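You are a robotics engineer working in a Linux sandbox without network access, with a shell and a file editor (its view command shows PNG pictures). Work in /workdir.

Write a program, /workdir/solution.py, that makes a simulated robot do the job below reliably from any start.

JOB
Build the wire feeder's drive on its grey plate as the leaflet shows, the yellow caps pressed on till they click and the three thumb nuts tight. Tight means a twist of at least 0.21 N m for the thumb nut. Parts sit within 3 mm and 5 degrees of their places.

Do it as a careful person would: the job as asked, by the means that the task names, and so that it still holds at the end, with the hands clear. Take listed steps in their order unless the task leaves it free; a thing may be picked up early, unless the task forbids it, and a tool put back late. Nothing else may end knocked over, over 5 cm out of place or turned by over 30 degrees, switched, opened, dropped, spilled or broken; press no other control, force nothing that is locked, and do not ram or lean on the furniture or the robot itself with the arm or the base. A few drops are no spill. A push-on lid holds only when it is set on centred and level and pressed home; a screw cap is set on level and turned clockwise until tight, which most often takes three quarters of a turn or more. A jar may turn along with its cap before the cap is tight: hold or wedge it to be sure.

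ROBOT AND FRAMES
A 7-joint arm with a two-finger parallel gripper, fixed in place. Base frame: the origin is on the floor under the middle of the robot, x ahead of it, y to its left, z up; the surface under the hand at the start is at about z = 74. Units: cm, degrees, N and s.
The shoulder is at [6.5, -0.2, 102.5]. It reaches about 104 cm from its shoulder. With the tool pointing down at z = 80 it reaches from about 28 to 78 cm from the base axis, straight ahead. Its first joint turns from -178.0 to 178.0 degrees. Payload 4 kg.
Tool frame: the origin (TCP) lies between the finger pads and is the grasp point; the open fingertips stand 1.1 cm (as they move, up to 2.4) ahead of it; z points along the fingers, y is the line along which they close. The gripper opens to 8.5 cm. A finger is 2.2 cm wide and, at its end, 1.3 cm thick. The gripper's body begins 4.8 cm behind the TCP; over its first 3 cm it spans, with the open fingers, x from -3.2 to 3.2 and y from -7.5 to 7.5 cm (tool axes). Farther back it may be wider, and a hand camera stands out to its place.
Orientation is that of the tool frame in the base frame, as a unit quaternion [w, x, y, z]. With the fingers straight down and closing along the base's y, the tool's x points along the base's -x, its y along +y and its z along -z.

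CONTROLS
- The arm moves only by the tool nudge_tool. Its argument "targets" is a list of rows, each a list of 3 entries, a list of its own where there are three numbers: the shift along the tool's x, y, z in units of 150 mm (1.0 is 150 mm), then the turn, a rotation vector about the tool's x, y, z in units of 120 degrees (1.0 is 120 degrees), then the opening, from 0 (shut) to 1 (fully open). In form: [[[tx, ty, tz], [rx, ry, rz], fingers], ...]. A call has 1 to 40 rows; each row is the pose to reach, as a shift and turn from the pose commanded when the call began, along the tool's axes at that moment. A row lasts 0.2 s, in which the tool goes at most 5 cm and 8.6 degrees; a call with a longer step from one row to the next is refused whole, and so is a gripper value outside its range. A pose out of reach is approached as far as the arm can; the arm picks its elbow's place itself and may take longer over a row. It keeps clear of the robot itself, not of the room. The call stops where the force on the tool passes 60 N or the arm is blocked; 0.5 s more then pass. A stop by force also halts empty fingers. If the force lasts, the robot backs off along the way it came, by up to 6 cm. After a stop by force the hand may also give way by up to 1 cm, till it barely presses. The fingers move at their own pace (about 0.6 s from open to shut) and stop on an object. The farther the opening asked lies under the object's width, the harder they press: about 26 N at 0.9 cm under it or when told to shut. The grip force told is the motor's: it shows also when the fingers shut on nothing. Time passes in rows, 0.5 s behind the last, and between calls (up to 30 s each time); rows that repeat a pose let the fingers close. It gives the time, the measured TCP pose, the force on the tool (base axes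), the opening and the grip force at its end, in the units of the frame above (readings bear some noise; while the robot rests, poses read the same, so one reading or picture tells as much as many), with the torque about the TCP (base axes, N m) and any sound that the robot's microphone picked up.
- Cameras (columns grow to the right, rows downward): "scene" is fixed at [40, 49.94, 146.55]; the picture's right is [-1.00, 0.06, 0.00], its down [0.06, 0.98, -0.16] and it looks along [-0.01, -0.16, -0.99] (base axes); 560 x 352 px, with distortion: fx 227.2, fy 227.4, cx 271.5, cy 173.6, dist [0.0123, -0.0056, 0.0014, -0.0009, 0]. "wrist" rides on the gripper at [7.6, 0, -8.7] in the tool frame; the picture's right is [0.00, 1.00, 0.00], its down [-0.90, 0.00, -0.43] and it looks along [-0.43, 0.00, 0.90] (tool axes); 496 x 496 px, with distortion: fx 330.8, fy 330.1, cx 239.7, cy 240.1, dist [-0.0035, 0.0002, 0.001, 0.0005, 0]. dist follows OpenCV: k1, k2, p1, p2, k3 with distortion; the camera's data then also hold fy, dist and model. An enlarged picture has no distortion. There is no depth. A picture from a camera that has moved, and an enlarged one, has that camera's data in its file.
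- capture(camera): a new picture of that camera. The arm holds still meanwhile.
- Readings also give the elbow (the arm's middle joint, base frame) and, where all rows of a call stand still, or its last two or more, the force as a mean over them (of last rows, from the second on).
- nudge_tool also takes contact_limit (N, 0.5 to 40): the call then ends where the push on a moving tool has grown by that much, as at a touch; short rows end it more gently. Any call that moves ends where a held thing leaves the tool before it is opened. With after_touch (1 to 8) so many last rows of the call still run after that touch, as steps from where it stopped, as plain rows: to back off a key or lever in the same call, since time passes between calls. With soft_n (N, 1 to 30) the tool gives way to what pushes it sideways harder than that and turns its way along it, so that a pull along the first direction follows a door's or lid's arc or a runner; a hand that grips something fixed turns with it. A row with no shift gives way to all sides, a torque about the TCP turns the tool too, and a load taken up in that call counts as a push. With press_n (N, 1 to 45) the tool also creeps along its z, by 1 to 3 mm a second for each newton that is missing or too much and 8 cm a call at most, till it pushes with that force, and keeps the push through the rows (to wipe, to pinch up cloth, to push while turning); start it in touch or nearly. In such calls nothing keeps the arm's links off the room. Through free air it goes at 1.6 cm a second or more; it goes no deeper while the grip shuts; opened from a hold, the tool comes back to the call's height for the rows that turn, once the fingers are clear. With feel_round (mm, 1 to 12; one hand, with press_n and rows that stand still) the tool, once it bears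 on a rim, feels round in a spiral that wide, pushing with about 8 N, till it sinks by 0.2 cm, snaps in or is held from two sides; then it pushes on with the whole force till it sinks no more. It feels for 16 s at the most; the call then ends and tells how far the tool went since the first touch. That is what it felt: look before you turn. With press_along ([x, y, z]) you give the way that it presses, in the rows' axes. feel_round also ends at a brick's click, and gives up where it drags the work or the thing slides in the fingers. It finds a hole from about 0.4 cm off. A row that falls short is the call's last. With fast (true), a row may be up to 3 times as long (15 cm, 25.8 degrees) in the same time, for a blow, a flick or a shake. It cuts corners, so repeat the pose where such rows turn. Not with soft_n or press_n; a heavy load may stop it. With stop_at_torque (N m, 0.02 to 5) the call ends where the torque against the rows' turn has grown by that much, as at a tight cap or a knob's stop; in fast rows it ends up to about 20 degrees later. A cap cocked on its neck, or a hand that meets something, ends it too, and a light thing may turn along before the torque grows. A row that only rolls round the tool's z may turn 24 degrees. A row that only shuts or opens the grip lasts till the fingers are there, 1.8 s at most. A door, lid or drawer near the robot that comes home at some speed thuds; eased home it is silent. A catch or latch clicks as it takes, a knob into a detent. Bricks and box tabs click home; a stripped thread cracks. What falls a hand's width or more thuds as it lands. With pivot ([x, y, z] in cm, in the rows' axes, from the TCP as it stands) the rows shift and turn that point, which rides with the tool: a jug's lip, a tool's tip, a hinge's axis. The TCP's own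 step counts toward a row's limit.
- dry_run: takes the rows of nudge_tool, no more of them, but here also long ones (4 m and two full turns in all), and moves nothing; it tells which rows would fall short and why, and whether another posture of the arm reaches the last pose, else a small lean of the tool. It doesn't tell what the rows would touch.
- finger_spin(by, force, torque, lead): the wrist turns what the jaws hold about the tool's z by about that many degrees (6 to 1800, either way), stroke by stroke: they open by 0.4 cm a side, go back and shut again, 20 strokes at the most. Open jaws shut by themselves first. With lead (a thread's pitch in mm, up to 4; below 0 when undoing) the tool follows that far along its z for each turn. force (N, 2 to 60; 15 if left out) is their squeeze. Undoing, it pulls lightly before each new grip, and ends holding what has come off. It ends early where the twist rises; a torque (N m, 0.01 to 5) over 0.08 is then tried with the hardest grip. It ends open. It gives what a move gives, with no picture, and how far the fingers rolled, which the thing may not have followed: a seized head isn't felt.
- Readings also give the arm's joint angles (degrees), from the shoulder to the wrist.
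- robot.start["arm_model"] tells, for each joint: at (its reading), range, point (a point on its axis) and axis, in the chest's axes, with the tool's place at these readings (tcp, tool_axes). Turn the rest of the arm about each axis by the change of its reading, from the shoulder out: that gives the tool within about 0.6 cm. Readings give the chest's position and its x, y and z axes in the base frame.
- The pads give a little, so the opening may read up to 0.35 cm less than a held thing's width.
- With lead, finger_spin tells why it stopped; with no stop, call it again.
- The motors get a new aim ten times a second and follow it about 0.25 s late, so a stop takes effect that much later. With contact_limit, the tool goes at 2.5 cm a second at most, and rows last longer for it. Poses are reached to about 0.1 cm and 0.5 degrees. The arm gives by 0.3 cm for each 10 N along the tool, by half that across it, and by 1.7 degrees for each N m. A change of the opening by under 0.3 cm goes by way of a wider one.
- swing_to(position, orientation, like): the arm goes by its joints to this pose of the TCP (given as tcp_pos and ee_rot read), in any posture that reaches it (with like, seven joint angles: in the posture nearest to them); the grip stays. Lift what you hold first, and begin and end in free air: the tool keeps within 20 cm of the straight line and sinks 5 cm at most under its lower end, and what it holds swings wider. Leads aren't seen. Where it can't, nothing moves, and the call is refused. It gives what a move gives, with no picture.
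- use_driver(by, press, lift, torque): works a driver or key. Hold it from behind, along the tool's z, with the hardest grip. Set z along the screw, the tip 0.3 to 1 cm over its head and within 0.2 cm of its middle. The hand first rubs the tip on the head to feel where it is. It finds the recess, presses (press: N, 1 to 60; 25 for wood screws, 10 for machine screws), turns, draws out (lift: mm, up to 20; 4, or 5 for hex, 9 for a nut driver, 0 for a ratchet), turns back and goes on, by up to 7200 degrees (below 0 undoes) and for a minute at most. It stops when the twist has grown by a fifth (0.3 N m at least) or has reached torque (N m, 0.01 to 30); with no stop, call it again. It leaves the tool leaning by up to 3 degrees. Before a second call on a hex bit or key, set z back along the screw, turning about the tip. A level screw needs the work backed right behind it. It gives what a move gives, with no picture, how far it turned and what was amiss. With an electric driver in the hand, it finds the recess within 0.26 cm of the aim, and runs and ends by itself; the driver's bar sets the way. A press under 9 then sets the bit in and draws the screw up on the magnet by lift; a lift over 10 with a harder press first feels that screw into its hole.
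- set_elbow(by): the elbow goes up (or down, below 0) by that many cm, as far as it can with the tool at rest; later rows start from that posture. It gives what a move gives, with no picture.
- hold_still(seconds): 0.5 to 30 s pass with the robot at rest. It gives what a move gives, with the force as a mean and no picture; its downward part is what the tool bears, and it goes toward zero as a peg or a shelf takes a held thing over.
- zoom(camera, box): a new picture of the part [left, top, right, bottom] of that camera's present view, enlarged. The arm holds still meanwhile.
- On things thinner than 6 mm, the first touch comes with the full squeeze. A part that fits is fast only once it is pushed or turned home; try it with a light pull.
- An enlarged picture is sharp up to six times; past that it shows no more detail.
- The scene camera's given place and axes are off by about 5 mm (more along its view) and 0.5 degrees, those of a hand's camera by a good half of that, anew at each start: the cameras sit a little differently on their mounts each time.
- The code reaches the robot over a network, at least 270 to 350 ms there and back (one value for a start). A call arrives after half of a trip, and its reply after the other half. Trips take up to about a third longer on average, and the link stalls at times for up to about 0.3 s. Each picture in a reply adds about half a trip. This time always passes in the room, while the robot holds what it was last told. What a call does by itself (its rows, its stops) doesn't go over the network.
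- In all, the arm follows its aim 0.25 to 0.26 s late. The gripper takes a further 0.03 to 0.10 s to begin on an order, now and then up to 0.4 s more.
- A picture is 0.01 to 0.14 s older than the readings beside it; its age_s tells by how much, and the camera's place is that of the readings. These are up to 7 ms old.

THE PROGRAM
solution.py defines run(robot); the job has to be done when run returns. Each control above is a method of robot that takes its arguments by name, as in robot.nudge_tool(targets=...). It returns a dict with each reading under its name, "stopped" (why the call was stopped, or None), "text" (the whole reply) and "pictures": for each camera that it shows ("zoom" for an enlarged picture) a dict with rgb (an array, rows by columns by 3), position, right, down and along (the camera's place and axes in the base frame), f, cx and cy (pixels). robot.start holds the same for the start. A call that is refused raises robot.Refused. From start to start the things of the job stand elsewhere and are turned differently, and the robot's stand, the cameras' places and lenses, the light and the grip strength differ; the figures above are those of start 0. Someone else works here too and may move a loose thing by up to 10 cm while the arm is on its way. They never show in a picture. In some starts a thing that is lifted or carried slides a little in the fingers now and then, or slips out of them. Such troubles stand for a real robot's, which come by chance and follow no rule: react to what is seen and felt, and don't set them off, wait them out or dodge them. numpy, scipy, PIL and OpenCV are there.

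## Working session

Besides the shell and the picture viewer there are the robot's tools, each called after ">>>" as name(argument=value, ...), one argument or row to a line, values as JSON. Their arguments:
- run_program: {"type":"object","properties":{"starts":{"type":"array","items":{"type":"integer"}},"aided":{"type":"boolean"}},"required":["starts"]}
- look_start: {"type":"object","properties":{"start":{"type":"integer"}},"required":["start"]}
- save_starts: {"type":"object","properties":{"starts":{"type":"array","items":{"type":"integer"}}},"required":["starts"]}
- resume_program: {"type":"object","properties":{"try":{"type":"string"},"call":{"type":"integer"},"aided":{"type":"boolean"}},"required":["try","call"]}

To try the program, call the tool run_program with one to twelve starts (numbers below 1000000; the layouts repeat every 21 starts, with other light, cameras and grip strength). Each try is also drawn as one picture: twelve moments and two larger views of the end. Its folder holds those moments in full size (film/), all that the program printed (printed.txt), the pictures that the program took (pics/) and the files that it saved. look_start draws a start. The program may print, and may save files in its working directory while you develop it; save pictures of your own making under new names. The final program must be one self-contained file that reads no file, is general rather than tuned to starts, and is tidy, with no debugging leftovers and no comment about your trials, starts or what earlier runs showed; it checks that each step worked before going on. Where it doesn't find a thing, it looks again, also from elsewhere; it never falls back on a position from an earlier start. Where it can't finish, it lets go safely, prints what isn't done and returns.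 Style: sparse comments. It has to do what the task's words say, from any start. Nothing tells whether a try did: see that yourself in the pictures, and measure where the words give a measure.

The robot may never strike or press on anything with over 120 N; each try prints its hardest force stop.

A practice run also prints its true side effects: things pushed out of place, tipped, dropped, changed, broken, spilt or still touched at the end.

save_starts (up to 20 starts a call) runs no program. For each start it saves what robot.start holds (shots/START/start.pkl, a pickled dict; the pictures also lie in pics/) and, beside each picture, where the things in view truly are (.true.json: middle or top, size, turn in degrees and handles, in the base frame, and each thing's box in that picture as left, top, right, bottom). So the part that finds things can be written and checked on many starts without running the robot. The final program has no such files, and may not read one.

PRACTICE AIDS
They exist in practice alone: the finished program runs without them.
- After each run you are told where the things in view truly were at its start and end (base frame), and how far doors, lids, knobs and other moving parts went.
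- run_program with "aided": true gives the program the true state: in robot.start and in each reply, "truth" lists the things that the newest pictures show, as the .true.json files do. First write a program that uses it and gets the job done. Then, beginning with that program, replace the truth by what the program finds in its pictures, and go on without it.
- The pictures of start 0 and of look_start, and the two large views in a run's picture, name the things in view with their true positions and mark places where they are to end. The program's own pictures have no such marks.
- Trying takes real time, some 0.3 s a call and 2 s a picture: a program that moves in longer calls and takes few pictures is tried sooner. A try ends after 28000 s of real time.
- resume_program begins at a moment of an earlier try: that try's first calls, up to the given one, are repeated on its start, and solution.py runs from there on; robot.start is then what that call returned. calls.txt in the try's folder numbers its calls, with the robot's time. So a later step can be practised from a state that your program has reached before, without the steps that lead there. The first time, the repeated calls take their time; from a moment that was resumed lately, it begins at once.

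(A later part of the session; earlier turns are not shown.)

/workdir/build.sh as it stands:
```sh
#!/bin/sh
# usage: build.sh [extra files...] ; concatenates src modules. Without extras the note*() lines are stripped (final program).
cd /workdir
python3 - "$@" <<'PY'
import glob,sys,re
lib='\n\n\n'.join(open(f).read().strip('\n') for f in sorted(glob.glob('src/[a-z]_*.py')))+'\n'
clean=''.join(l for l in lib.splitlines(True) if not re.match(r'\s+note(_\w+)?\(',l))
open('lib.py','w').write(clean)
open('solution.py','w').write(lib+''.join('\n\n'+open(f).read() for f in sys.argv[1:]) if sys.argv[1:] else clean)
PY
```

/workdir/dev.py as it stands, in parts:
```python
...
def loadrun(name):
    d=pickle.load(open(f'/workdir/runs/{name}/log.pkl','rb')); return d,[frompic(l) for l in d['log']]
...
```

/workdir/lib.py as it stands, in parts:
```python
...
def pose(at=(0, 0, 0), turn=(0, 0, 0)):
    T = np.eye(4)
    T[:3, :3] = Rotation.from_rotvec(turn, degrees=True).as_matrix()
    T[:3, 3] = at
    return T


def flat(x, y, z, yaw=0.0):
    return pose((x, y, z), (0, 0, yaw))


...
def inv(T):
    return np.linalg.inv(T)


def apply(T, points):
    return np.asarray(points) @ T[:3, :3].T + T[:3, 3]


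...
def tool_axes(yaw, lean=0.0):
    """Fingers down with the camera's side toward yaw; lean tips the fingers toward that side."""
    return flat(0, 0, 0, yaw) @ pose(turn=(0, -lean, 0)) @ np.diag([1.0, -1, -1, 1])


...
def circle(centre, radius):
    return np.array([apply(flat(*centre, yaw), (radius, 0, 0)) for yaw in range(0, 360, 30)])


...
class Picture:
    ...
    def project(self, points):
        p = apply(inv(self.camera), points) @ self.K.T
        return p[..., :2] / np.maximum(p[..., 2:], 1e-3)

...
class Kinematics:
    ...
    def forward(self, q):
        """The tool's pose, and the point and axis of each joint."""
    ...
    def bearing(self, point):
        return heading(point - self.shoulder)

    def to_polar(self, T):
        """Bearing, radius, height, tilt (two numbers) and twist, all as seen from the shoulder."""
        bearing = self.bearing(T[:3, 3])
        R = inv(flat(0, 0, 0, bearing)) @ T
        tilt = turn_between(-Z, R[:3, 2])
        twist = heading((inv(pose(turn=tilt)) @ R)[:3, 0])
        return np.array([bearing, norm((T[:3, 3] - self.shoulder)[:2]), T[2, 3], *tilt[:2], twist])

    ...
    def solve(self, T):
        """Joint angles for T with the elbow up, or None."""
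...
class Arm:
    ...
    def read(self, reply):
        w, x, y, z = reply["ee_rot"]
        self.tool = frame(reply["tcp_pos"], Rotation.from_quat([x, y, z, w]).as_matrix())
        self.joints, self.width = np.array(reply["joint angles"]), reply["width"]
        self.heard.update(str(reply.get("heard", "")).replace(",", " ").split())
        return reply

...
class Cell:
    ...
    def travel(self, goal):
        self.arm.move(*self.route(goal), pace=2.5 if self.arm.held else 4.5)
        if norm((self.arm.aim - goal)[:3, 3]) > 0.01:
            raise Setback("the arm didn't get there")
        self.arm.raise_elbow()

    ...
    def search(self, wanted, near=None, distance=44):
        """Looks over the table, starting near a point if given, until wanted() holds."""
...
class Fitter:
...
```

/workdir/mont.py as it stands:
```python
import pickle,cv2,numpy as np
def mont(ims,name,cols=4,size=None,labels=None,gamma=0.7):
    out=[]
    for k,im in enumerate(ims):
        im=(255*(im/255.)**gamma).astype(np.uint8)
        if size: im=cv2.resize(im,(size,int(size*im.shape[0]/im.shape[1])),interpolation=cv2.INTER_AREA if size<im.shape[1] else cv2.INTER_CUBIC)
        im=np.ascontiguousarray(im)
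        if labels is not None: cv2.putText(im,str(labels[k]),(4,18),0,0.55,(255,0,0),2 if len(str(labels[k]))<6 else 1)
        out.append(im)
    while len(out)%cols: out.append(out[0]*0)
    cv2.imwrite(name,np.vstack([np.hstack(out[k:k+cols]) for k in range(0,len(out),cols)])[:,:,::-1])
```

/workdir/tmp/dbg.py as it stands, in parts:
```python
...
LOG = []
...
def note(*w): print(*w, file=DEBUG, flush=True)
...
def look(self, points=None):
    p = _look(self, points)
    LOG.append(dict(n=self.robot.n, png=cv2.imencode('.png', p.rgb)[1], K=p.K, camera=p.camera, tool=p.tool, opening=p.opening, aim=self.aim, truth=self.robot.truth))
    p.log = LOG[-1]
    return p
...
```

```bash
cd /workdir; for s in 3 6; do echo "== $s"; grep -v "^   " runs/024_start$s/debug.txt | cut -c1-170; done; cat > tmp/t40.py <<'EOF'
exec(open('/workdir/dev.py').read())
ims=[];lab=[]
for s in (3,6):
    d,pics=loadrun(f'024_start{s}')
    for p in pics:
        if 'tag' in p.l and p.l['tag'][1]!='whole' and p.l['tag'][0] in ('nut','cap'):
            ims.append(p.rgb); lab.append(f"{s} {p.l['n']} {p.l['tag']}")
mont(ims,'tmp/a.png',cols=5,size=330,labels=lab,gamma=0.7)
EOF
python3 tmp/t40.py
```

```text
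== 3
survey 20 [52.818 12.532 81.05 ] [  0.024  -0.006 -45.046]
=== FLIP nut
grasp nut [34.647 11.053 74.05 ] 0 [ 0.556 -0.831 -0.   ] 2.9 4.5 [ 18.877  30.926  76.897  29.436   5.787 -78.878]
examine 65 [-10.951  90.895  74.05 ] None
close look [0.034 0.009 0.   ] [ 0.  0. -0.] 0.99
width 2.91 2.9
set down [29.043 -1.935 -5.559] [ 0.556 -0.831 -0.   ]
grasp nut [71.97  -9.386 75.488] 90 [ 0.556 -0.831 -0.   ] 2.15 3.8 [ -8.829  65.984  77.588  -0.16   -0.201 -38.52 ]
close look [ 0.361 -0.482 -0.11 ] [ 0.619 -0.     0.057] 1.0
width 2.15 2.15
set down [28.37  -2.14  -5.559] [ 0.556 -0.831 -0.   ]
examine 89 [ 79.028 -10.453  74.05 ] None
SLID [ 0.047  0.071 -0.015] 0.81 1.0 free [ 0.099  0.064 -0.075] [-0.267  0.     0.   ] 0.93
grasp nut [71.35  -9.055 75.488] 90 [ 0.  0. -1.] 2.9 4.5 [ -7.591  66.093  77.056 -29.941   4.039  89.785]
close look [ 0.545  0.021 -0.162] [-0.69  -2.047 -1.186] 0.93
grasp nut [71.896 -9.091 75.339] 88 [ 0.  0. -1.] 2.9 3.6 [ -7.57   66.633  76.926 -30.264   3.343  91.151]
close look [-0.011 -0.093 -0.114] [ 0.056 -1.557  0.104] 0.98
width 2.82 2.9
set down [41.     0.001 -4.87 ] [ 0.  0. -1.]
flipped [ 81.788 -16.48   76.177] 179.99983793585977
examine 117 [ 81.788 -16.48   74.05 ] ('nut', 0)
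examine 121 [ 81.788 -16.48   74.05 ] None
SETBACK no clear way for the hand
=== FLIP cap
grasp cap [45.577  1.854 74.05 ] 0 [ 0.555 -0.831  0.019] 1.9 3.5 [  0.957  40.275  76.964  26.228  14.564 -60.957]
close look [0.027 0.011 0.   ] [ 0.  0. -0.] 1.0
width 1.86 1.9
set down [32.056 -2.192 -6.088] [ 0.555 -0.831  0.019]
grasp cap [ 73.917 -11.7    74.958] 89 [ 0.555 -0.831  0.019] 1.9 3.5 [-10.46   68.433  77.017   2.4     2.882  51.354]
examine 155 [77.923 -6.747 74.05 ] None
close look [-0.264  0.17  -0.133] [ 0.006  0.521 -1.251] 0.91
width 1.86 1.9
set down [28.52  -2.347 -6.088] [ 0.555 -0.831  0.019]
SLID [-0.1   -0.02  -0.008] 0.32 1.0 free [-0.029  0.018 -0.137] [-0.05   1.255  0.001] 0.58
grasp cap [71.309 -9.307 74.958] 89 [ 0.  0. -1.] 1.9 3.5 [ -7.817  66.125  77.11  -29.882   3.919  90.012]
close look [ 0.15  -0.009 -0.127] [ 0.781 -1.703  1.372] 0.9
grasp cap [71.441 -9.378 74.843] 87 [ 0.555 -0.831  0.019] 1.6 3.2 [-8.754 66.135 76.996 -2.867  0.264 -1.452]
close look [ 0.008 -0.103  0.018] [ 4.184  0.096 -2.208] 0.92
width 1.62 1.6
set down [28.521 -2.346 -6.088] [ 0.555 -0.831  0.019]
examine 181 [ 79.018 -10.427  74.05 ] None
SLID [-0.073  0.074 -0.003] 0.55 1.0 free [ 0.019  0.068 -0.117] [0.194 0.    0.   ] 0.55
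grasp cap [71.31  -9.308 74.958] 89 [ 0.  0. -1.] 1.9 3.5 [ -7.817  66.126  77.11  -29.877   3.956  89.942]
close look [ 0.036 -0.057 -0.137] [ 0.806 -1.224  1.417] 0.91
flipped [71.33  -9.409 74.83 ] 87.60178646449525
examine 192 [ 71.185 -10.205  74.05 ] None
examine 195 [ 71.185 -10.205  74.05 ] None
=== FLIP gear
grasp gear [22.439 33.968 74.05 ] 0 [0.556 0.831 0.   ] 4.7 6.3 [64.126 38.078 76.734  2.158 29.922 -4.126]
close look [ 0.061  0.112 -0.   ] [ 0.  0. -0.] 0.92
width 4.69 4.7
set down [-31.013   0.071  -4.597] [0.556 0.831 0.   ]
SLID [0.008 0.014 0.011] 0.66 1.0 free [-0.088  0.011  0.126] [ 0.084  0.064 -0.   ] 0.65
grasp gear [30.958 34.53  76.455] 90 [ 0. -0. -1.] 4.7 6.3 [ 53.584  42.666  77.799  30.196   0.986 -95.598]
examine 226 [23.946 35.778 74.05 ] None
examine 227 [-11.45   90.319  74.05 ] None
close look [ 0.237 -0.341 -0.017] [-0.945 -1.303 -1.639] 0.19
examine 229 [23.943 35.781 74.05 ] None
examine 230 [-11.64   90.187  74.05 ] None
ON PLATE None None
examine 239 [28.214 32.694 74.05 ] ('gear', 89)
grasp gear [28.96  32.205 76.353] 89 [ 0. -0. -1.] 4.7 6.3 [ 53.937  39.608  77.706  29.923   0.654 -96.143]
close look [ 0.109 -0.039  0.035] [ 0.369 -2.603  0.677] 0.87
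width 4.71 4.7
SETBACK no room to set the part down
=== FLIP pinion
grasp pinion [45.307  8.599 74.05 ] 0 [-0.556 -0.831 -0.   ] 2.0 3.6 [  11.061   39.455   78.191   22.62   -19.706 -131.061]
close look [0.035 0.167 0.   ] [ 0. -0. -0.] 0.9
SETBACK the fingers missed the pinion
== 6
examine 41 [49.178 29.547 73.934] None
examine 55 [49.307 24.8   73.934] None
survey 20 [38.694 40.793 80.934] [  0.018  -0.009 -45.101]
=== FLIP nut
grasp nut [58.694 38.857 73.934] 0 [ 0.195 -0.981  0.   ] 2.9 4.5 [ 35.163  64.923  76.546  46.936 -17.235  69.837]
close look [0.004 0.258 0.   ] [-0. -0. -0.] 0.83
width 2.9 2.9
set down [40.152  0.645 -5.558] [ 0.195 -0.981  0.   ]
grasp nut [67.494 12.807 75.376] 90 [ 0.  0. -1.] 2.9 4.5 [ 12.078  62.725  76.944 -30.193  -1.071  84.564]
close look [ 0.542 -0.328 -0.187] [ 1.658 -2.275  2.861] 0.95
width 2.86 2.9
set down [38.    18.001 -4.87 ] [ 0.  0. -1.]
flipped [78.269 26.582 76.071] 179.9998379381087
examine 97 [78.269 26.582 73.934] ('nut', 0)
examine 100 [78.269 26.582 73.934] None
SETBACK no clear way for the hand
=== FLIP cap
grasp cap [33.944 27.028 73.934] 0 [ 0.555 -0.831  0.019] 1.9 3.5 [  42.078   38.555   76.848   29.336   -6.277 -102.078]
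close look [-0.057  0.134 -0.   ] [-0.  0.  0.] 1.0
width 1.87 1.9
set down [37.269  0.349 -6.088] [ 0.555 -0.831  0.019]
SETBACK the arm didn't get there
=== FLIP gear
grasp gear [15.208 51.913 73.934] 0 [ 0.831  0.556 -0.   ] 4.7 6.3 [ 79.672  52.931  76.618  22.87   19.415 -49.672]
close look [0.07  0.048 0.   ] [ 0.  0. -0.] 0.78
width 3.44 4.7
SETBACK the fingers missed the gear
=== FLIP pinion
grasp pinion [32.125 32.324 73.934] 0 [-0.981 -0.195  0.   ] 3.55 5.2 [ 52.408  40.783  76.657 -31.695 -24.402 127.592]
close look [0.155 0.066 0.   ] [-0.  0.  0.] 0.77
width 3.53 3.55
set down [-31.216  -2.039  -5.206] [-0.981 -0.195  0.   ]
SLID [0.106 0.029 0.002] 0.37 1.0 free [ 0.158  0.03  -0.018] [-0.016  4.096 -0.001] 0.48
grasp pinion [15.217 61.467 75.727] 90 [ 0. -0. -1.] 3.55 5.2 [ 81.509  62.255  77.483  28.273  10.648 -76.832]
close look [-0.685  0.329 -0.06 ] [ 2.835 -0.542  4.988] 0.3
examine 158 [14.124 62.034 73.934] None
ON PLATE None None
examine 167 [20.153 43.554 73.934] ('gear', 0)
examine 168 [12.905 61.772 73.934] ('pinion', 119)
grasp pinion [13.566 61.95  76.18 ] 119 [ 0. -0. -1.] 3.55 5.2 [ 83.214  62.408  77.539  17.012  11.12  -66.738]
close look [0.123 0.122 0.045] [-0.766  1.    -1.647] 0.91
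width 3.54 3.55
set down [-32.     -2.999  -4.52 ] [ 0. -0. -1.]
SLID [0.247 0.034 0.005] 0.39 1.0 free [ 0.423  0.026 -0.271] [-0.052  5.988 -0.001] 0.51
flipped [13.983 61.344 76.412] 179.99983793585977
examine 188 [13.983 61.344 73.934] ('pinion', 162)
examine 191 [13.983 61.344 73.934] None
```

View /workdir/tmp/a.png

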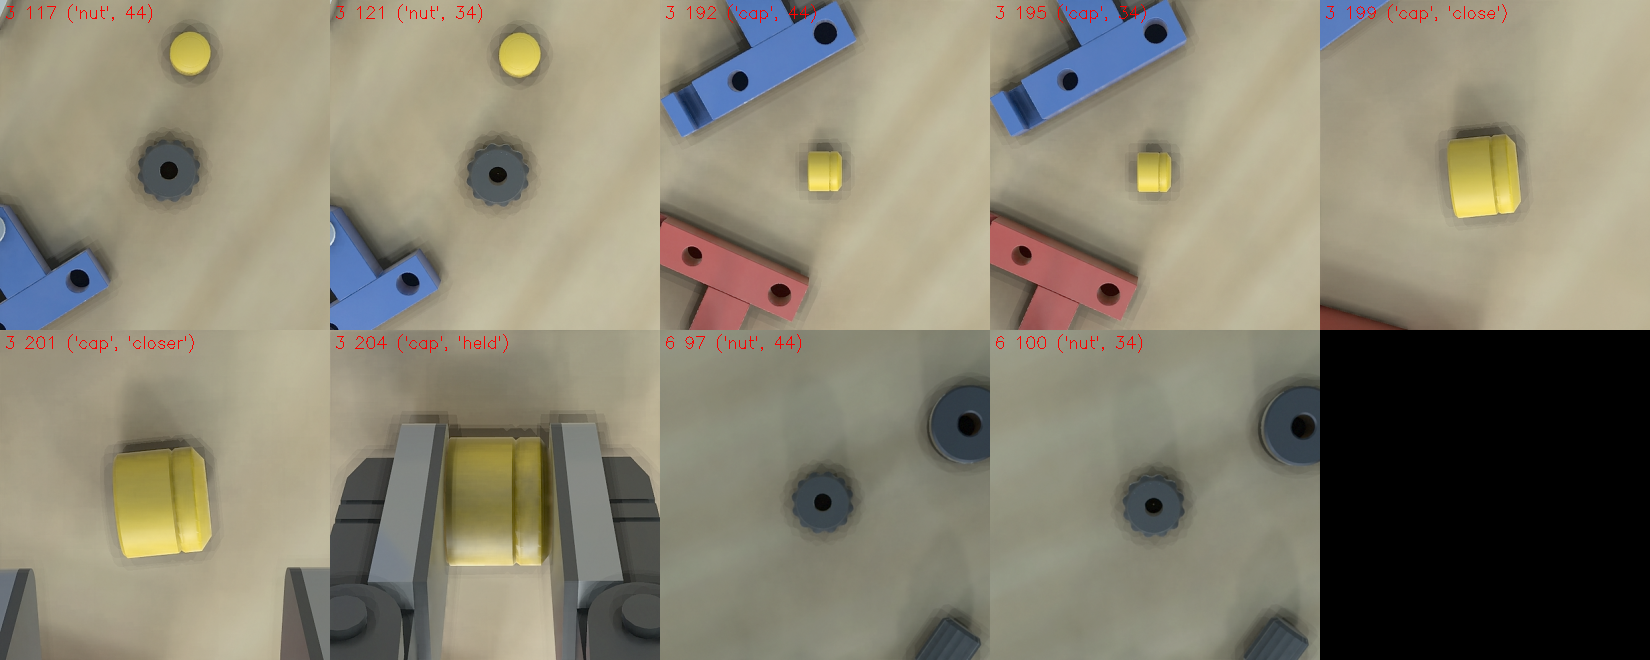

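```bash
cd /workdir; ls tmp | tr '\n' ' '; echo; n=$(grep -n "=== STEP" runs/023_start28/debug.txt | tail -1 | cut -d: -f1); tail -n +$n runs/023_start28/debug.txt | cut -c1-200 | head -50; grep -B4 -A2 "didn't get there" runs/024_start6/debug.txt | cut -c1-330
```

```text
a.png cal.pkl dbg.py edit.py ev.py exp.py exp_nut.py exp_probe.py fitparts.py fitplate.py fitplate2.py flip.py m0.png m1.png o2.txt onplate.pkl plate.pkl plate2.pkl plates.pkl src_v2 stress.py t1.py t10.py t11.py t12.py t13.py t14.py t15.py t16.py t17.py t18.py t2.py t20.py t21.py t22.py t23.py t24.py t25.py t26.py t27.py t28.py t29.py t3.py t30.py t31.py t4.py t40.py t5.py t6.py t7.py t8.py t9.py u1.py u2.py u3.py u4.py u5.py v1.py x21.py 
=== STEP cap 1297.0
grasp cap [66.489 25.868 74.031] 0 None 1.9 3.5 [23.144 65.794 76.818  0.     0.     6.856]
   [566 1303.0] nudge_tool {'targets': 16} tcp [66.56, 25.81, 85.89] F [0.7, 0.0, 0.9] w 3.55 q [-147, -60, -145, 47, -31, 79, 23]  
   [567 1304.7] set_elbow {'by': 20} tcp [66.51, 25.8, 85.86] F [0.3, -0.4, -0.2] w 3.55 q [-153, -58, -162, 48, -15, 76, 16]  {'out of reach, approached as far as the arm can': 'row 1'}
close look [ 0.109  0.049 -0.   ] [0. 0. 0.] 0.91
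   [569 1306.4] nudge_tool {'targets': 1} tcp [66.63, 25.87, 83.32] F [0.0, 0.5, 0.3] w 3.55 q [-151, -60, -158, 49, -19, 74, 18]  
   [570 1311.7] nudge_tool {'targets': 22, 'contact_limit': 5} tcp [66.53, 25.84, 76.82] F [-0.4, 0.0, -0.3] w 3.55 q [-146, -66, -146, 52, -34, 70, 25]  
   [571 1313.1] nudge_tool {'targets': 2} tcp [66.54, 25.84, 76.86] F [-0.6, -0.5, 0.3] w 1.84 q [-146, -66, -146, 52, -34, 70, 25]  
width 1.84 1.9
first [ 0.035  0.026 -0.006] 0.89
slant [-0.006 -0.007 -0.011] [-0.095  0.041  0.001]
   [573 1315.4] nudge_tool {'targets': 3} tcp [66.51, 25.88, 79.33] F [0.1, 0.1, 1.4] w 1.84 q [-146, -65, -145, 51, -33, 72, 25]  
   [575 1320.6] nudge_tool {'targets': 2} tcp [66.51, 25.88, 79.35] F [0.1, -0.5, 0.5] w 1.84 q [-146, -65, -145, 51, -33, 72, 25]  
TESTDROP cap [35.341 14.213 -4.519]
   [576 1322.8] nudge_tool {'targets': 7} tcp [60.63, 30.37, 80.75] F [-0.6, -0.5, 0.2] w 3.39 q [-138, -59, -145, 61, -32, 68, 26]  
DROPPED test drop [27.914 13.097 -0.281]
   [577 1324.0] nudge_tool {'targets': 2} tcp [60.65, 30.36, 86.77] F [0.2, -1.2, -1.5] w 3.39 q [-139, -55, -144, 58, -30, 75, 24]  
   [579 1328.0] nudge_tool {'targets': 14} tcp [31.6, 40.12, 105.13] F [0.4, -0.3, -0.2] w 8.5 q [-95, -16, -140, 92, -15, 61, 16]  
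   [580 1329.9] set_elbow {'by': 20} tcp [31.59, 40.12, 105.13] F [-0.2, 0.2, -0.9] w 8.5 q [-114, -13, -164, 92, -6, 60, 8]  {'out of reach, approached as far as the arm can': 'row 1'}
ON PLATE None None
   [583 1334.5] nudge_tool {'targets': 14} tcp [59.82, 29.93, 105.89] F [-0.2, -0.1, 0.4] w 8.5 q [-136, -35, -145, 62, -24, 75, 16]  
   [584 1335.8] set_elbow {'by': 20} tcp [59.83, 29.91, 105.9] F [-0.1, 1.1, -0.3] w 8.5 q [-140, -34, -153, 62, -18, 73, 13]  {'out of reach, approached as far as the arm can': 'row 1'}
examine 586 [63.402 27.493 74.031] ('cap', 0)
grasp cap [63.334 27.392 74.031] 0 None 1.9 3.5 [25.525 63.547 76.818  0.    -0.     4.475]
   [588 1351.5] nudge_tool {'targets': 12} tcp [63.42, 27.37, 85.67] F [0.5, 0.2, -0.5] w 3.48 q [-144, -57, -148, 55, -28, 74, 21]  
   [589 1353.3] set_elbow {'by': 20} tcp [63.42, 27.37, 85.79] F [0.1, 0.0, 0.4] w 3.48 q [-153, -54, -170, 56, -8, 71, 11]  {'out of reach, approached as far as the arm can': 'row 1'}
close look [-0.032  0.023 -0.   ] [-0.  0. -0.] 0.96
   [591 1355.2] nudge_tool {'targets': 1} tcp [63.29, 27.42, 83.31] F [0.5, 0.4, -0.2] w 3.48 q [-152, -56, -168, 58, -11, 68, 13]  
   [592 1360.4] nudge_tool {'targets': 22, 'contact_limit': 5} tcp [63.32, 27.38, 76.77] F [0.1, 0.6, -0.3] w 3.48 q [-143, -63, -148, 60, -31, 65, 24]  
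   [593 1361.9] nudge_tool {'targets': 2} tcp [63.32, 27.37, 76.76] F [0.3, -0.3, -0.3] w 1.88 q [-143, -63, -148, 60, -31, 65, 24]  
width 1.88 1.9
first [ 0.017  0.012 -0.016] 0.44
   [595 1364.0] nudge_tool {'targets': 3} tcp [63.31, 27.41, 79.3] F [-0.2, 0.6, 0.4] w 1.88 q [-143, -61, -147, 59, -31, 68, 24]  
   [597 1374.4] nudge_tool {'targets': 25} tcp [35.71, 39.28, 91.27] F [-1.1, -0.6, -0.6] w 1.88 q [-110, -35, -148, 88, -20, 63, 22]  
   [598 1375.7] set_elbow {'by': 20} tcp [35.71, 39.28, 91.27] F [-0.5, 0.6, -0.3] w 1.88 q [-114, -34, -154, 88, -16, 62, 19]  {'out of reach, approached as far as the arm can': 'row 1'}
   [599 1377.2] nudge_tool {'targets': 3} tcp [35.73, 39.28, 90.19] F [-0.2, -0.1, -1.7] w 1.88 q [-112, -35, -152, 89, -18, 61, 21]  
SLID [ 0.002  0.019 -0.015] 0.55 1.0 free [ 0.118  0.026 -0.101] [-0.315  4.919  0.003] 0.63
off [0.042 0.046 2.561] [ 2.347 -4.275 -0.005]
   [601 1380.1] nudge_tool {'targets': 3} tcp [35.83, 39.34, 89.08] F [-0.3, 0.0, -0.1] w 1.88 q [-114, -39, -152, 84, -18, 67, 20]  
SLID [0.003 0.003 0.004] 0.65 1.0 free [-0.003  0.     0.016] [ 0.234  0.209 -0.   ] 0.66
off [-0.055 -0.016  1.403] [ 0.1   -0.103  0.069]
   [603 1383.2] nudge_tool {'targets': 6, 'contact_limit': 5} tcp [35.9, 39.34, 88.75] F [0.4, -1.1, 2.1] w 1.88 q [-111, -40, -148, 84, -21, 67, 22] STOP stopped in row 4: the force on the tool chang
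short [ 0.073 -0.058  1.086]
   [604 1400.6] nudge_tool {'targets': 3, 'press_n': 10, 'feel_round': 3} tcp [36.26, 39.23, 88.68] F [0.7, 2.2, 6.1] w 1.88 q [-109, -41, -143, 84, -25, 68, 25]  {'the tool went since the first touch
FELT [ 0.433 -0.168  1.016]
   [605 1402.3] nudge_tool {'targets': 4} tcp [36.1, 38.97, 89.6] F [0.1, 0.2, -0.1] w 1.88 q [-109, -41, -142, 83, -24, 69, 25]  
SLID [ 0.006 -0.005 -0.002] 0.64 1.0 free [ 0.011 -0.005 -0.002] [ 0.023  1.138 -0.001] 0.61
off [ 0.061 -0.513  1.949] [ 0.368 -0.69   0.033]
   [607 1405.2] nudge_tool {'targets': 2} tcp [35.83, 39.43, 89.13] F [0.1, 0.0, 0.1] w 1.88 q [-109, -42, -142, 82, -24, 70, 25]  
SLID [ 0.005 -0.001 -0.002] 0.65 1.0 free [ 0.008 -0.    -0.005] [-0.067  0.306  0.   ] 0.65
width 1.87 1.9
   [121 234.4] nudge_tool {'targets': 3} tcp [34.51, 25.85, 79.35] F [0.9, 0.5, 0.4] w 1.87 q [4, 41, -20, 118, -33, 32, -51]  
set down [37.269  0.349 -6.088] [ 0.555 -0.831  0.019]
   [123 250.7] nudge_tool {'targets': 40} tcp [64.58, 15.52, 80.63] F [-0.1, 1.0, 0.4] w 1.87 q [-19, 86, -54, 37, 3, 91, 96] STOP stopped in row 40: the arm was blocked (forearm on something outside) {'the forearm leant on something, up to 60 N': '', 'hardest press of base, trunk or arm so far': '59 N', 'stops so far': 1}
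SETBACK the arm didn't get there
   [124 252.0] nudge_tool {'targets': 2} tcp [64.72, 15.72, 86.66] F [-0.3, -0.3, -0.8] w 1.87 q [-19, 81, -55, 37, 1, 94, 92]  {'hardest press of base, trunk or arm so far': '59 N', 'stops so far': 1}
=== FLIP gear
```

```bash
cd /workdir; grep -v "^   " runs/023_start24/debug.txt | cut -c1-150 | grep -v "^off\|^slant\|^first\|^width\|^short\|^close\|^placed" | tail -60
```

```text
=== STEP blue arm 658.2
grasp blue arm [ 77.554 -11.29   74.066] 0 None 2.0 3.6 [ -5.516  70.29   76.85   -0.     -0.002 114.72 ]
SLID [-0.071  0.016  0.005] 0.63 0.84 free [ 0.029 -0.022  0.408] [0.007 4.156 0.079] 0.91
=== STEP bridge 714.2
grasp bridge [ 92.683 -10.99   74.066] 0 [0. 0. 1.] 2.0 3.6 [ -6.096  84.522  77.005 -15.605 -25.622 -31.345]
set down [20. -3. -7.] [0. 0. 1.]
grasp bridge [64.857 -3.774 74.069] 0 None 2.0 3.6 [-3.668 58.968 76.753 -0.    -0.    45.   ]
=== STEP pressure roll 803.7
grasp pressure roll [51.012 -4.94  74.066] 0 None 3.55 5.2 [-6.208 45.67  77.289  0.    -0.     6.208]
TESTDROP pressure roll [  1.648 -10.516   2.988]
DROPPED test drop [-0.843 -6.539 10.746]
ON PLATE None None
examine 381 [46.122  2.729 74.066] ('pressure roll', 0)
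grasp pressure roll [45.985  2.779 74.066] 0 None 3.55 5.2 [   3.436   39.943   77.289    0.       0.    -108.436]
=== STEP pressure roll 918.8
grasp pressure roll [82.189  1.649 74.066] 0 [0. 0. 1.] 3.55 5.2 [ 1.246 75.926 76.855 -0.218 -9.997 -1.246]
set down [20. -3. -7.] [0. 0. 1.]
DROPPED the pressure roll slipped out of the fingers [21.959  0.013 -0.38 ]
ON PLATE None None
examine 419 [76.936 -0.255 74.066] ('pressure roll', 0)
grasp pressure roll [76.73  -0.289 74.066] 0 None 3.55 5.2 [-0.004 71.003 77.289  0.     0.    45.004]
grasp pressure roll [76.802 -0.219 74.066] 0 None 3.55 5.2 [ -0.455  70.995  77.289   0.      0.    -59.545]
=== STEP cap 1028.2
ON PLATE None None
examine 527 [61.187 23.62  74.066] None
ON PLATE None None
examine 594 [-8.137 82.796 74.066] None
grasp cap [ 86.845 -18.819  74.066] 0 [0. 0. 1.] 1.9 3.5 [-13.105  83.011  76.951  -0.661 -19.989  -1.895]
ON PLATE None None
ON PLATE None None
ON PLATE None None
examine 744 [-8.73  82.476 74.066] None
grasp cap [ 86.896 -18.795  74.066] 0 [0. 0. 1.] 1.9 3.5 [-13.073  82.727  77.01   -1.009 -29.983  -1.927]
DROPPED the fingers missed the cap [44.042  0.856 -0.955]
ON PLATE None None
examine 760 [ 84.318 -11.249  74.066] ('cap', 0)
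ON PLATE None None
examine 836 [61.165 23.553 74.066] None
ON PLATE None None
examine 900 [-8.886 82.478 74.066] None
grasp cap [ 84.337 -11.229  74.066] 0 [0. 0. 1.] 1.9 3.5 [ -8.159  79.141  76.951  -2.382 -19.858  -6.841]
set down [20. -3. -7.] [0. 0. 1.]
ON PLATE None None
ON PLATE None None
ON PLATE None None
examine 1062 [-8.509 82.73  74.066] None
grasp cap [64.857 -3.774 74.069] 0 None 1.9 3.5 [-3.668 58.968 76.856  0.     0.     0.   ]
=== STEP cap 2069.8
ON PLATE None None
ON PLATE None None
ON PLATE None None
examine 1226 [-8.864 82.61  74.066] None
ERROR Traceback (most recent call last):
  File "solution.py", line 1811, in run
  File "solution.py", line 1794, in build
  File "solution.py", line 1772, in fit_part
  File "solution.py", line 1746, in attempt
  File "solution.py", line 1539, in find
<run_path>.Stuck: no cap was found
```

```bash
cd /workdir; cat > tmp/t41.py <<'EOF'
exec(open('/workdir/dev.py').read())
d=pickle.load(open('/workdir/runs/024_start6/log.pkl','rb'))
kin=Kinematics(d['start'])
q=np.array([-19,86,-54,37,3,91,96.])
T,pts,ax=kin.forward(q)
print(T[:3,3],T[:3,2],kin.to_polar(T)); print(pts); print('wrist',kin.wrist)
print('plate frame',apply(inv(d['plate']),pts))
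print('leaflet frame',apply(inv(d['leaflet']),pts), apply(inv(d['plate']),d['leaflet'][:3,3]))
q2=kin.solve(T); print(q2); print(kin.forward(q2)[1])
EOF
python3 tmp/t41.py; grep -c "nudge_tool" runs/0{18,20,23}*/debug.txt | head -0; for f in runs/0{18,20,23}*/debug.txt; do python3 - $f <<'EOF'
import re,sys
L=[l for l in open(sys.argv[1]) if ' q [' in l]
q=[eval(re.search(r' q (\[.*?\])',l).group(1)) for l in L]
fl=[i for i,x in enumerate(q) if x[1]<-5]
wf=[i for i,x in enumerate(q) if abs(x[4])>110]
if fl or wf: print(sys.argv[1],len(q),'shoulder flipped',len(fl),fl[:1],'wrist',len(wf),wf[:1], 'minJ1',min(x[0] for x in q))
EOF
done; grep -h "leant\|blocked" runs/0{18,20,23}*/debug.txt | cut -c1-250 | head
```

```text
[64.086 15.592 80.209] [-0.349  0.761 -0.546] [15.02  60.13  80.209 56.075  9.503 84.137]
[[  6.01    0.009  89.63 ]
 [  5.834  -0.496 102.47 ]
 [ 25.471  -7.941 103.933]
 [ 45.398 -14.419 105.922]
 [ 64.981 -10.03  100.24 ]
 [ 74.887  -7.982  97.107]
 [ 69.045   4.783  87.969]]
wrist [ -0.02   -0.007 -30.95 ]
plate frame [[  5.82  -51.937   8.713]
 [  6.053 -52.413  21.554]
 [ 25.188 -43.758  23.013]
 [ 43.842 -34.214  24.999]
 [ 54.556 -17.247  19.311]
 [ 60.097  -8.785  16.175]
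 [ 46.932  -3.916   7.035]]
leaflet frame [[  9.156 -77.632  15.713]
 [  9.348 -78.127  28.554]
 [ 29.164 -71.172  30.013]
 [ 48.578 -63.291  31.999]
 [ 60.731 -47.322  26.311]
 [ 66.988 -39.375  23.175]
 [ 54.297 -33.378  14.035]] [-10.068  24.602  -7.   ]
[ -6.695  78.165   0.     38.284 -46.3    98.436 113.894]
[[  6.01    0.009  89.63 ]
 [  5.946  -0.522 102.47 ]
 [ 26.326  -3.565 106.781]
 [ 46.848  -5.336 111.106]
 [ 65.458  -6.882 101.816]
 [ 74.881  -7.982  97.11 ]
 [ 69.045   4.783  87.969]]
runs/018_start0/debug.txt 475 shoulder flipped 2 [0] wrist 0 [] minJ1 0
runs/020_start0/debug.txt 597 shoulder flipped 3 [0] wrist 0 [] minJ1 -9
runs/020_start11/debug.txt 283 shoulder flipped 14 [22] wrist 0 [] minJ1 -2
runs/020_start15/debug.txt 362 shoulder flipped 15 [0] wrist 0 [] minJ1 -37
runs/020_start8/debug.txt 131 shoulder flipped 4 [0] wrist 0 [] minJ1 -44
runs/023_start28/debug.txt 703 shoulder flipped 700 [3] wrist 0 [] minJ1 -169
runs/023_start29/debug.txt 670 shoulder flipped 3 [0] wrist 0 [] minJ1 -73
   [241 472.4] nudge_tool {'targets': 24} tcp [19.08, 49.82, 91.52] F [0.1, 0.3, 0.0] w 6.33 q [94, 29, -2, 109, 60, 43, -97] STOP stopped in row 15: the arm was blocked (arm near the robot's body) {'stops so far': 1}
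   [243 475.2] nudge_tool {'targets': 14} tcp [19.03, 49.74, 91.4] F [0.2, 0.1, 0.2] w 6.33 q [95, 29, -1, 110, 60, 43, -98] STOP stopped in row 5: the arm was blocked (arm near the robot's body) {'stops so far': 2}
```

View /workdir/runs/024_start6/film.png

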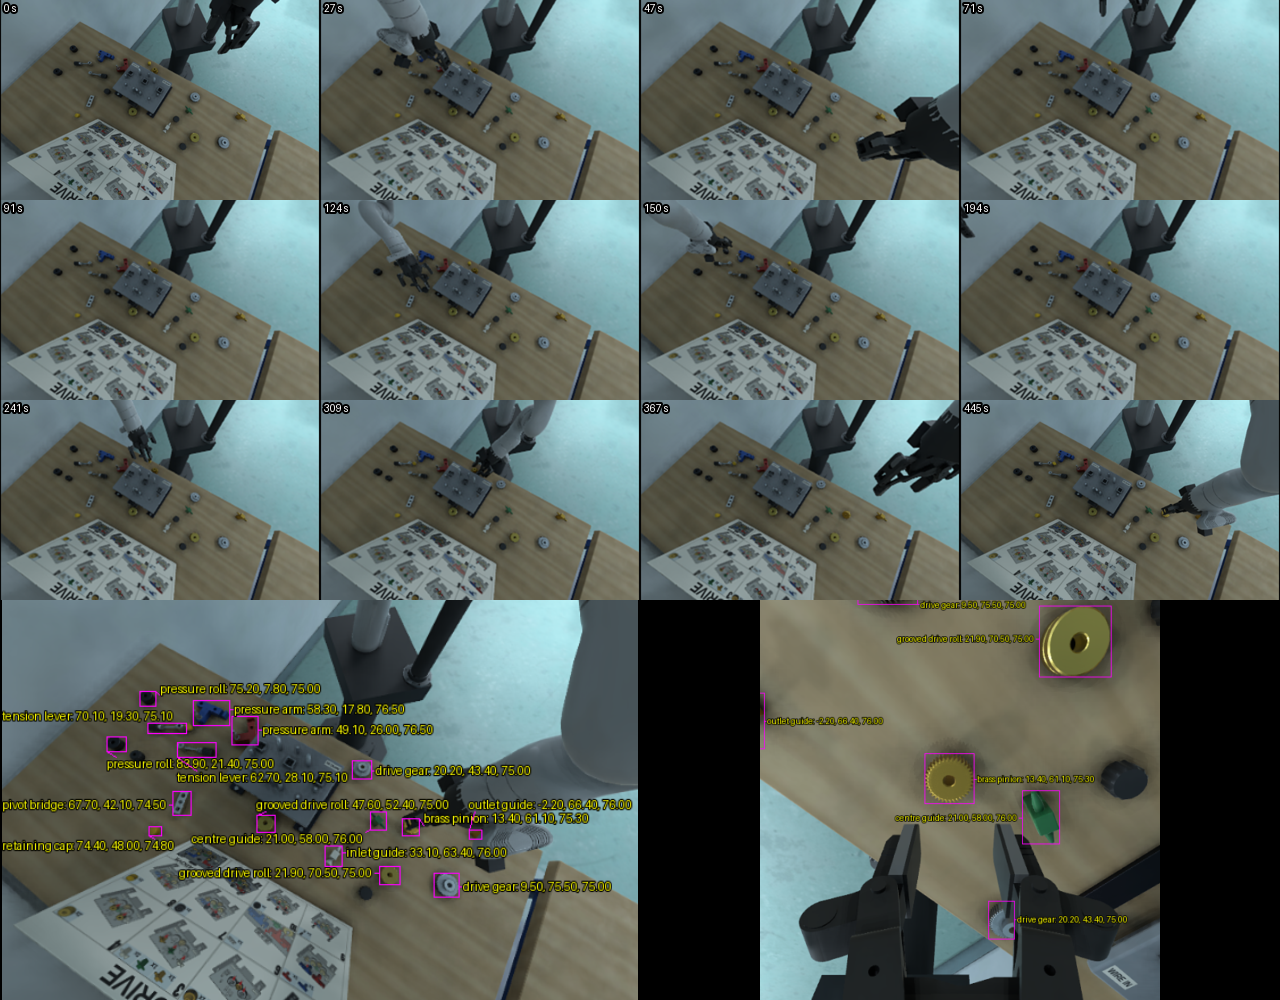

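```bash
cd /workdir; ls runs/024_start6 runs/024_start6/film | tr '\n' ' '; sed -n '/\[121 /,/\[126 /p' runs/024_start6/debug.txt | cut -c1-420; grep -n "^12[1-4]" runs/024_start6/calls.txt | cut -c1-300; grep -B3 -A3 "arm near the robot" runs/0{18,20,23}*/debug.txt | cut -c1-220 | head -14
```

```text
runs/024_start6: calls.txt debug.txt film film.png log.pkl pics printed.txt solution.py  runs/024_start6/film: 00_0s.png 01_27s.png 02_47s.png 03_71s.png 04_91s.png 05_124s.png 06_150s.png 07_194s.png 08_241s.png 09_309s.png 10_367s.png 11_445s.png    [121 234.4] nudge_tool {'targets': 3} tcp [34.51, 25.85, 79.35] F [0.9, 0.5, 0.4] w 1.87 q [4, 41, -20, 118, -33, 32, -51]  
set down [37.269  0.349 -6.088] [ 0.555 -0.831  0.019]
   [123 250.7] nudge_tool {'targets': 40} tcp [64.58, 15.52, 80.63] F [-0.1, 1.0, 0.4] w 1.87 q [-19, 86, -54, 37, 3, 91, 96] STOP stopped in row 40: the arm was blocked (forearm on something outside) {'the forearm leant on something, up to 60 N': '', 'hardest press of base, trunk or arm so far': '59 N', 'stops so far': 1}
SETBACK the arm didn't get there
   [124 252.0] nudge_tool {'targets': 2} tcp [64.72, 15.72, 86.66] F [-0.3, -0.3, -0.8] w 1.87 q [-19, 81, -55, 37, 1, 94, 92]  {'hardest press of base, trunk or arm so far': '59 N', 'stops so far': 1}
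=== FLIP gear
grasp gear [15.208 51.913 73.934] 0 [ 0.831  0.556 -0.   ] 4.7 6.3 [ 79.672  52.931  76.618  22.87   19.415 -49.672]
   [126 264.3] nudge_tool {'targets': 36} tcp [19.43, 54.25, 84.65] F [-0.5, -0.9, 0.1] w 6.36 q [59, 66, -23, 44, 1, 95, -44]  {'heard': 'thud', 'hardest press of base, trunk or arm so far': '59 N', 'stops so far': 1}
121:121 234.4 s nudge_tool
122:122 241.0 s dry_run
123:123 250.7 s nudge_tool
124:124 252.0 s nudge_tool
runs/018_start13/debug.txt-   [233 457.7] nudge_tool {'targets': 18} tcp [22.77, 49.71, 106.85] F [1.0, 0.7, -0.3] w 6.33 q [65, 19, -9, 81, 3, 65, -2]  
runs/018_start13/debug.txt-   [237 463.3] nudge_tool {'targets': 8} tcp [27.05, 54.05, 105.93] F [0.0, -0.5, -0.7] w 6.33 q [65, 27, -5, 71, 3, 67, -2]  
runs/018_start13/debug.txt-grasp gear [23.579 50.445 76.452] 90 [0. 0. 1.] 4.7 6.300000000000001 [ 72.924  51.583  76.799 -45.383 -39.355 -44.739]
runs/018_start13/debug.txt:   [241 472.4] nudge_tool {'targets': 24} tcp [19.08, 49.82, 91.52] F [0.1, 0.3, 0.0] w 6.33 q [94, 29, -2, 109, 60, 43, -97] STOP stopped in row 15: the arm was blocked (arm near the robot's b
runs/018_start13/debug.txt-SETBACK the arm didn't get there
runs/018_start13/debug.txt-grasp gear [23.579 50.445 76.452] 90 [0. 0. 1.] 4.7 6.300000000000001 [ 72.924  51.583  76.799 -45.383 -39.355 -44.739]
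runs/018_start13/debug.txt:   [243 475.2] nudge_tool {'targets': 14} tcp [19.03, 49.74, 91.4] F [0.2, 0.1, 0.2] w 6.33 q [95, 29, -1, 110, 60, 43, -98] STOP stopped in row 5: the arm was blocked (arm near the robot's bod
runs/018_start13/debug.txt-SETBACK the arm didn't get there
runs/018_start13/debug.txt-grasp gear [23.579 50.445 76.452] 90 [0. 0. 1.] 4.7 6.300000000000001 [ 72.924  51.583  76.799 -45.383 -39.355 -44.739]
runs/018_start13/debug.txt-   [245 480.2] nudge_tool {'targets': 14} tcp [14.02, 46.2, 81.42] F [-0.5, -0.6, 0.8] w 6.33 q [119, 53, 6, 117, 81, 56, -164]  {'stops so far': 2}
```

```bash
cd /workdir; cat > tmp/pano.py <<'EOF'
def _pano(robot):
    f = Fitter(robot); cell, arm, kin = f.cell, f.arm, f.arm.kin
    b0 = kin.bearing(arm.tool[:3, 3])
    for b in (b0, 20, -20, -55):
        T = flat(*kin.shoulder[:2], 128, b) @ pose((48, 0, 0)) @ tool_axes(0, 75)
        try:
            cell.travel(T)
            arm.look(); LOG[-1].update(tag=round(b))
        except Setback as e: note(e)
_run = _pano
EOF
./build.sh tmp/dbg.py tmp/pano.py
```

```text
(no output)
```

>>> run_program(
  starts=[6,13],
)

```text
start 6: the program ran to its end; ended at 27 s after 12 calls; force stops 0; side effects: none; picture: runs/025_start6/film.png
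truly, at the start (base frame, cm): brass pinion middle [32.1, 32.4, 75.3], turned -60.0 degrees; drive gear middle [9.5, 75.5, 75.0], turned 124.0 degrees; grooved drive roll middle [47.6, 52.4, 75.0], turned 173.0 degrees; drive gear middle [15.2, 51.9, 75.0], turned -61.0 degrees; grooved drive roll middle [21.9, 70.5, 75.0], turned 103.0 degrees; inlet guide middle [33.1, 63.4, 76.0], turned -140.0 degrees; centre guide middle [21.0, 58.0, 76.0], turned 115.0 degrees; outlet guide middle [-2.2, 66.4, 76.0], turned 119.0 degrees; pressure arm middle [49.1, 26.0, 76.5], turned 88.0 degrees; pressure roll middle [83.9, 21.4, 75.0], turned -77.0 degrees; tension lever middle [62.7, 28.1, 75.1], turned 65.0 degrees; pressure arm middle [58.3, 17.8, 76.5], turned 142.0 degrees; pressure roll middle [75.2, 7.8, 75.0], turned -178.0 degrees; tension lever middle [70.1, 19.2, 75.1], turned -104.0 degrees; pivot bridge middle [67.7, 42.1, 74.5], turned -116.0 degrees; retaining cap middle [74.4, 48.0, 74.8], turned -71.0 degrees
truly, at the end (base frame, cm): brass pinion middle [32.1, 32.4, 75.3], turned -60.0 degrees; drive gear middle [9.5, 75.5, 75.0], turned 124.0 degrees; grooved drive roll middle [47.6, 52.4, 75.0], turned 173.0 degrees; drive gear middle [15.2, 51.9, 75.0], turned -61.0 degrees; grooved drive roll middle [21.9, 70.5, 75.0], turned 103.0 degrees; inlet guide middle [33.1, 63.4, 76.0], turned -140.0 degrees; centre guide middle [21.0, 58.0, 76.0], turned 115.0 degrees; outlet guide middle [-2.2, 66.4, 76.0], turned 119.0 degrees; pressure arm middle [49.1, 26.0, 76.5], turned 88.0 degrees; pressure roll middle [83.9, 21.4, 75.0], turned -77.0 degrees; tension lever middle [62.7, 28.1, 75.1], turned 65.0 degrees; pressure arm middle [58.3, 17.8, 76.5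], turned 142.0 degrees; pressure roll middle [75.2, 7.8, 75.0], turned -178.0 degrees; tension lever middle [70.1, 19.2, 75.1], turned -104.0 degrees; pivot bridge middle [67.7, 42.1, 74.5], turned -116.0 degrees; retaining cap middle [74.4, 48.0, 74.8], turned -71.0 degrees

start 13: the program ran to its end; ended at 38 s after 19 calls; force stops 0; side effects: none; picture: runs/025_start13/film.png
truly, at the start (base frame, cm): brass pinion middle [9.7, 55.6, 75.3], turned -7.0 degrees; drive gear middle [13.3, 76.5, 75.0], turned 117.0 degrees; grooved drive roll middle [26.0, 53.0, 75.0], turned -175.0 degrees; drive gear middle [7.8, 71.1, 75.0], turned -140.0 degrees; grooved drive roll middle [31.3, 59.8, 75.0], turned 165.0 degrees; inlet guide middle [18.8, 48.2, 76.0], turned 53.0 degrees; centre guide middle [53.4, 52.6, 76.0], turned 170.0 degrees; outlet guide middle [24.7, 69.1, 76.0], turned 29.0 degrees; pressure arm middle [46.1, 20.6, 76.5], turned 38.0 degrees; pressure roll middle [61.4, 15.7, 75.0], turned 88.0 degrees; tension lever middle [55.1, 28.6, 75.1], turned -37.0 degrees; pressure arm middle [67.9, 26.3, 76.5], turned -98.0 degrees; pressure roll middle [30.5, 36.6, 75.0], turned -95.0 degrees; tension lever middle [79.7, 7.2, 75.1], turned 125.0 degrees; pivot bridge middle [81.6, 24.7, 74.5], turned -51.0 degrees; retaining cap middle [67.5, 39.9, 74.8], turned -84.0 degrees
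truly, at the end (base frame, cm): brass pinion middle [9.7, 55.6, 75.3], turned -7.0 degrees; drive gear middle [13.3, 76.5, 75.0], turned 117.0 degrees; grooved drive roll middle [26.0, 53.0, 75.0], turned -175.0 degrees; drive gear middle [7.8, 71.1, 75.0], turned -140.0 degrees; grooved drive roll middle [31.3, 59.8, 75.0], turned 165.0 degrees; inlet guide middle [18.8, 48.2, 76.0], turned 53.0 degrees; centre guide middle [53.4, 52.6, 76.0], turned 170.0 degrees; outlet guide middle [24.7, 69.1, 76.0], turned 29.0 degrees; pressure arm middle [46.1, 20.6, 76.5], turned 38.0 degrees; pressure roll middle [61.4, 15.7, 75.0], turned 88.0 degrees; tension lever middle [55.1, 28.6, 75.1], turned -37.0 degrees; pressure arm middle [67.9, 26.3, 76.5], turned -98.0 degrees; pressure roll middle [30.5, 36.6, 75.0], turned -95.0 degrees; tension lever middle [79.7, 7.2, 75.1], turned 125.0 degrees; pivot bridge middle [81.6, 24.7, 74.5], turned -51.0 degrees; retaining cap middle [67.5, 39.9, 74.8], turned -84.0 degrees
```

```bash
cd /workdir; cat > tmp/t42.py <<'EOF'
exec(open('/workdir/dev.py').read())
ims=[];lab=[]
for s in (6,13):
    d,pics=loadrun(f'025_start{s}')
    kin=Kinematics(d['start'])
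    for p in pics:
        im=np.ascontiguousarray(p.rgb)
        if s==6:
            for P in [(45.4,-14.4,105.9),(55,-12,103),(65,-10,100.2),(74.9,-8,97.1),(69,4.8,88)]:
                u,v=p.project(np.array(P)); 
                if 0<u<496 and 0<v<496: cv2.circle(im,(int(u),int(v)),4,(255,0,255),-1)
        ims.append(im); lab.append(f"{s} {p.l['tag']}")
mont(ims,'tmp/a.png',cols=4,size=400,labels=lab,gamma=0.7)
EOF
python3 tmp/t42.py; cat runs/025_start6/debug.txt | cut -c1-150
```

```text
   [2 6.9] nudge_tool {'targets': 28} tcp [17.1, 46.73, 127.98] F [-0.3, -0.1, 0.6] w 8.5 q [75, -17, -1, 120, -22, 3, 22]  
   [5 13.4] nudge_tool {'targets': 23} tcp [51.16, 16.54, 127.83] F [-0.1, 0.0, -0.9] w 8.5 q [17, -17, -2, 120, -16, 3, 16]  
   [8 18.9] nudge_tool {'targets': 18} tcp [51.32, -16.37, 127.8] F [-1.0, 0.0, 0.2] w 8.5 q [-21, -17, -1, 120, -12, 2, 12]  
   [11 26.5] nudge_tool {'targets': 16} tcp [33.26, -39.35, 128.19] F [0.1, 0.1, 0.2] w 8.5 q [-38, -19, 12, 120, 62, 7, -59]  
```

View /workdir/tmp/a.png

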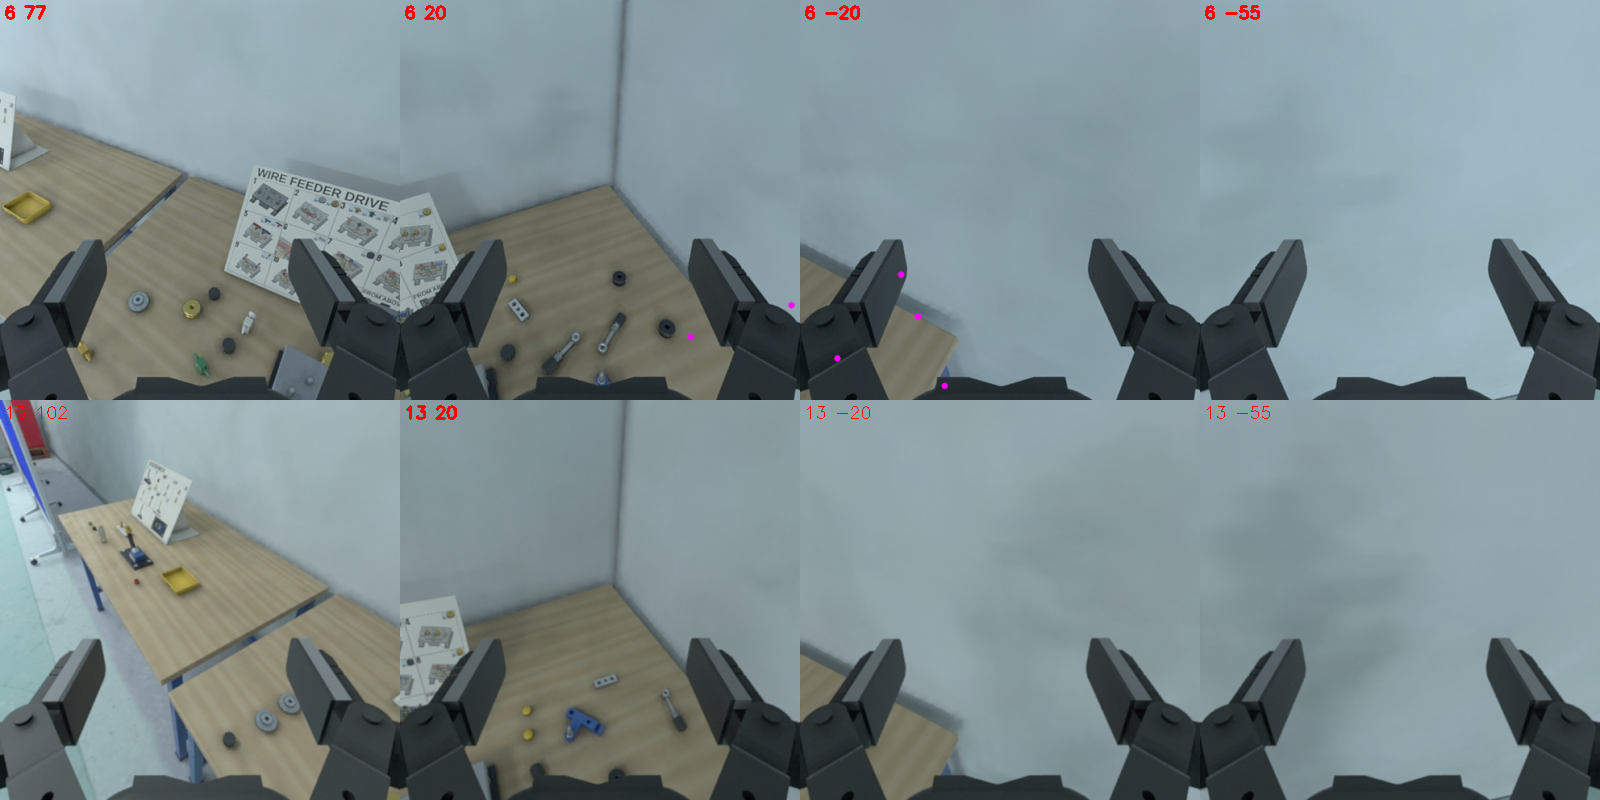

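```bash
cd /workdir
ls shots | tr '\n' ' '; ls shots/0 2>/dev/null; python3 -c "
import pickle;d=pickle.load(open('/workdir/tmp/plates.pkl','rb'));print(type(d), list(d)[:30] if isinstance(d,dict) else len(d))"
```

```text
0 1 10 11 12 13 14 15 16 17 18 19 2 3 4 5 6 7 8 9 pics
start.pkl
<class 'dict'> [0, 1, 2, 3, 4, 5, 6, 7, 8, 9, 10, 11, 12, 13, 14, 15, 16, 17, 18, 19]
```

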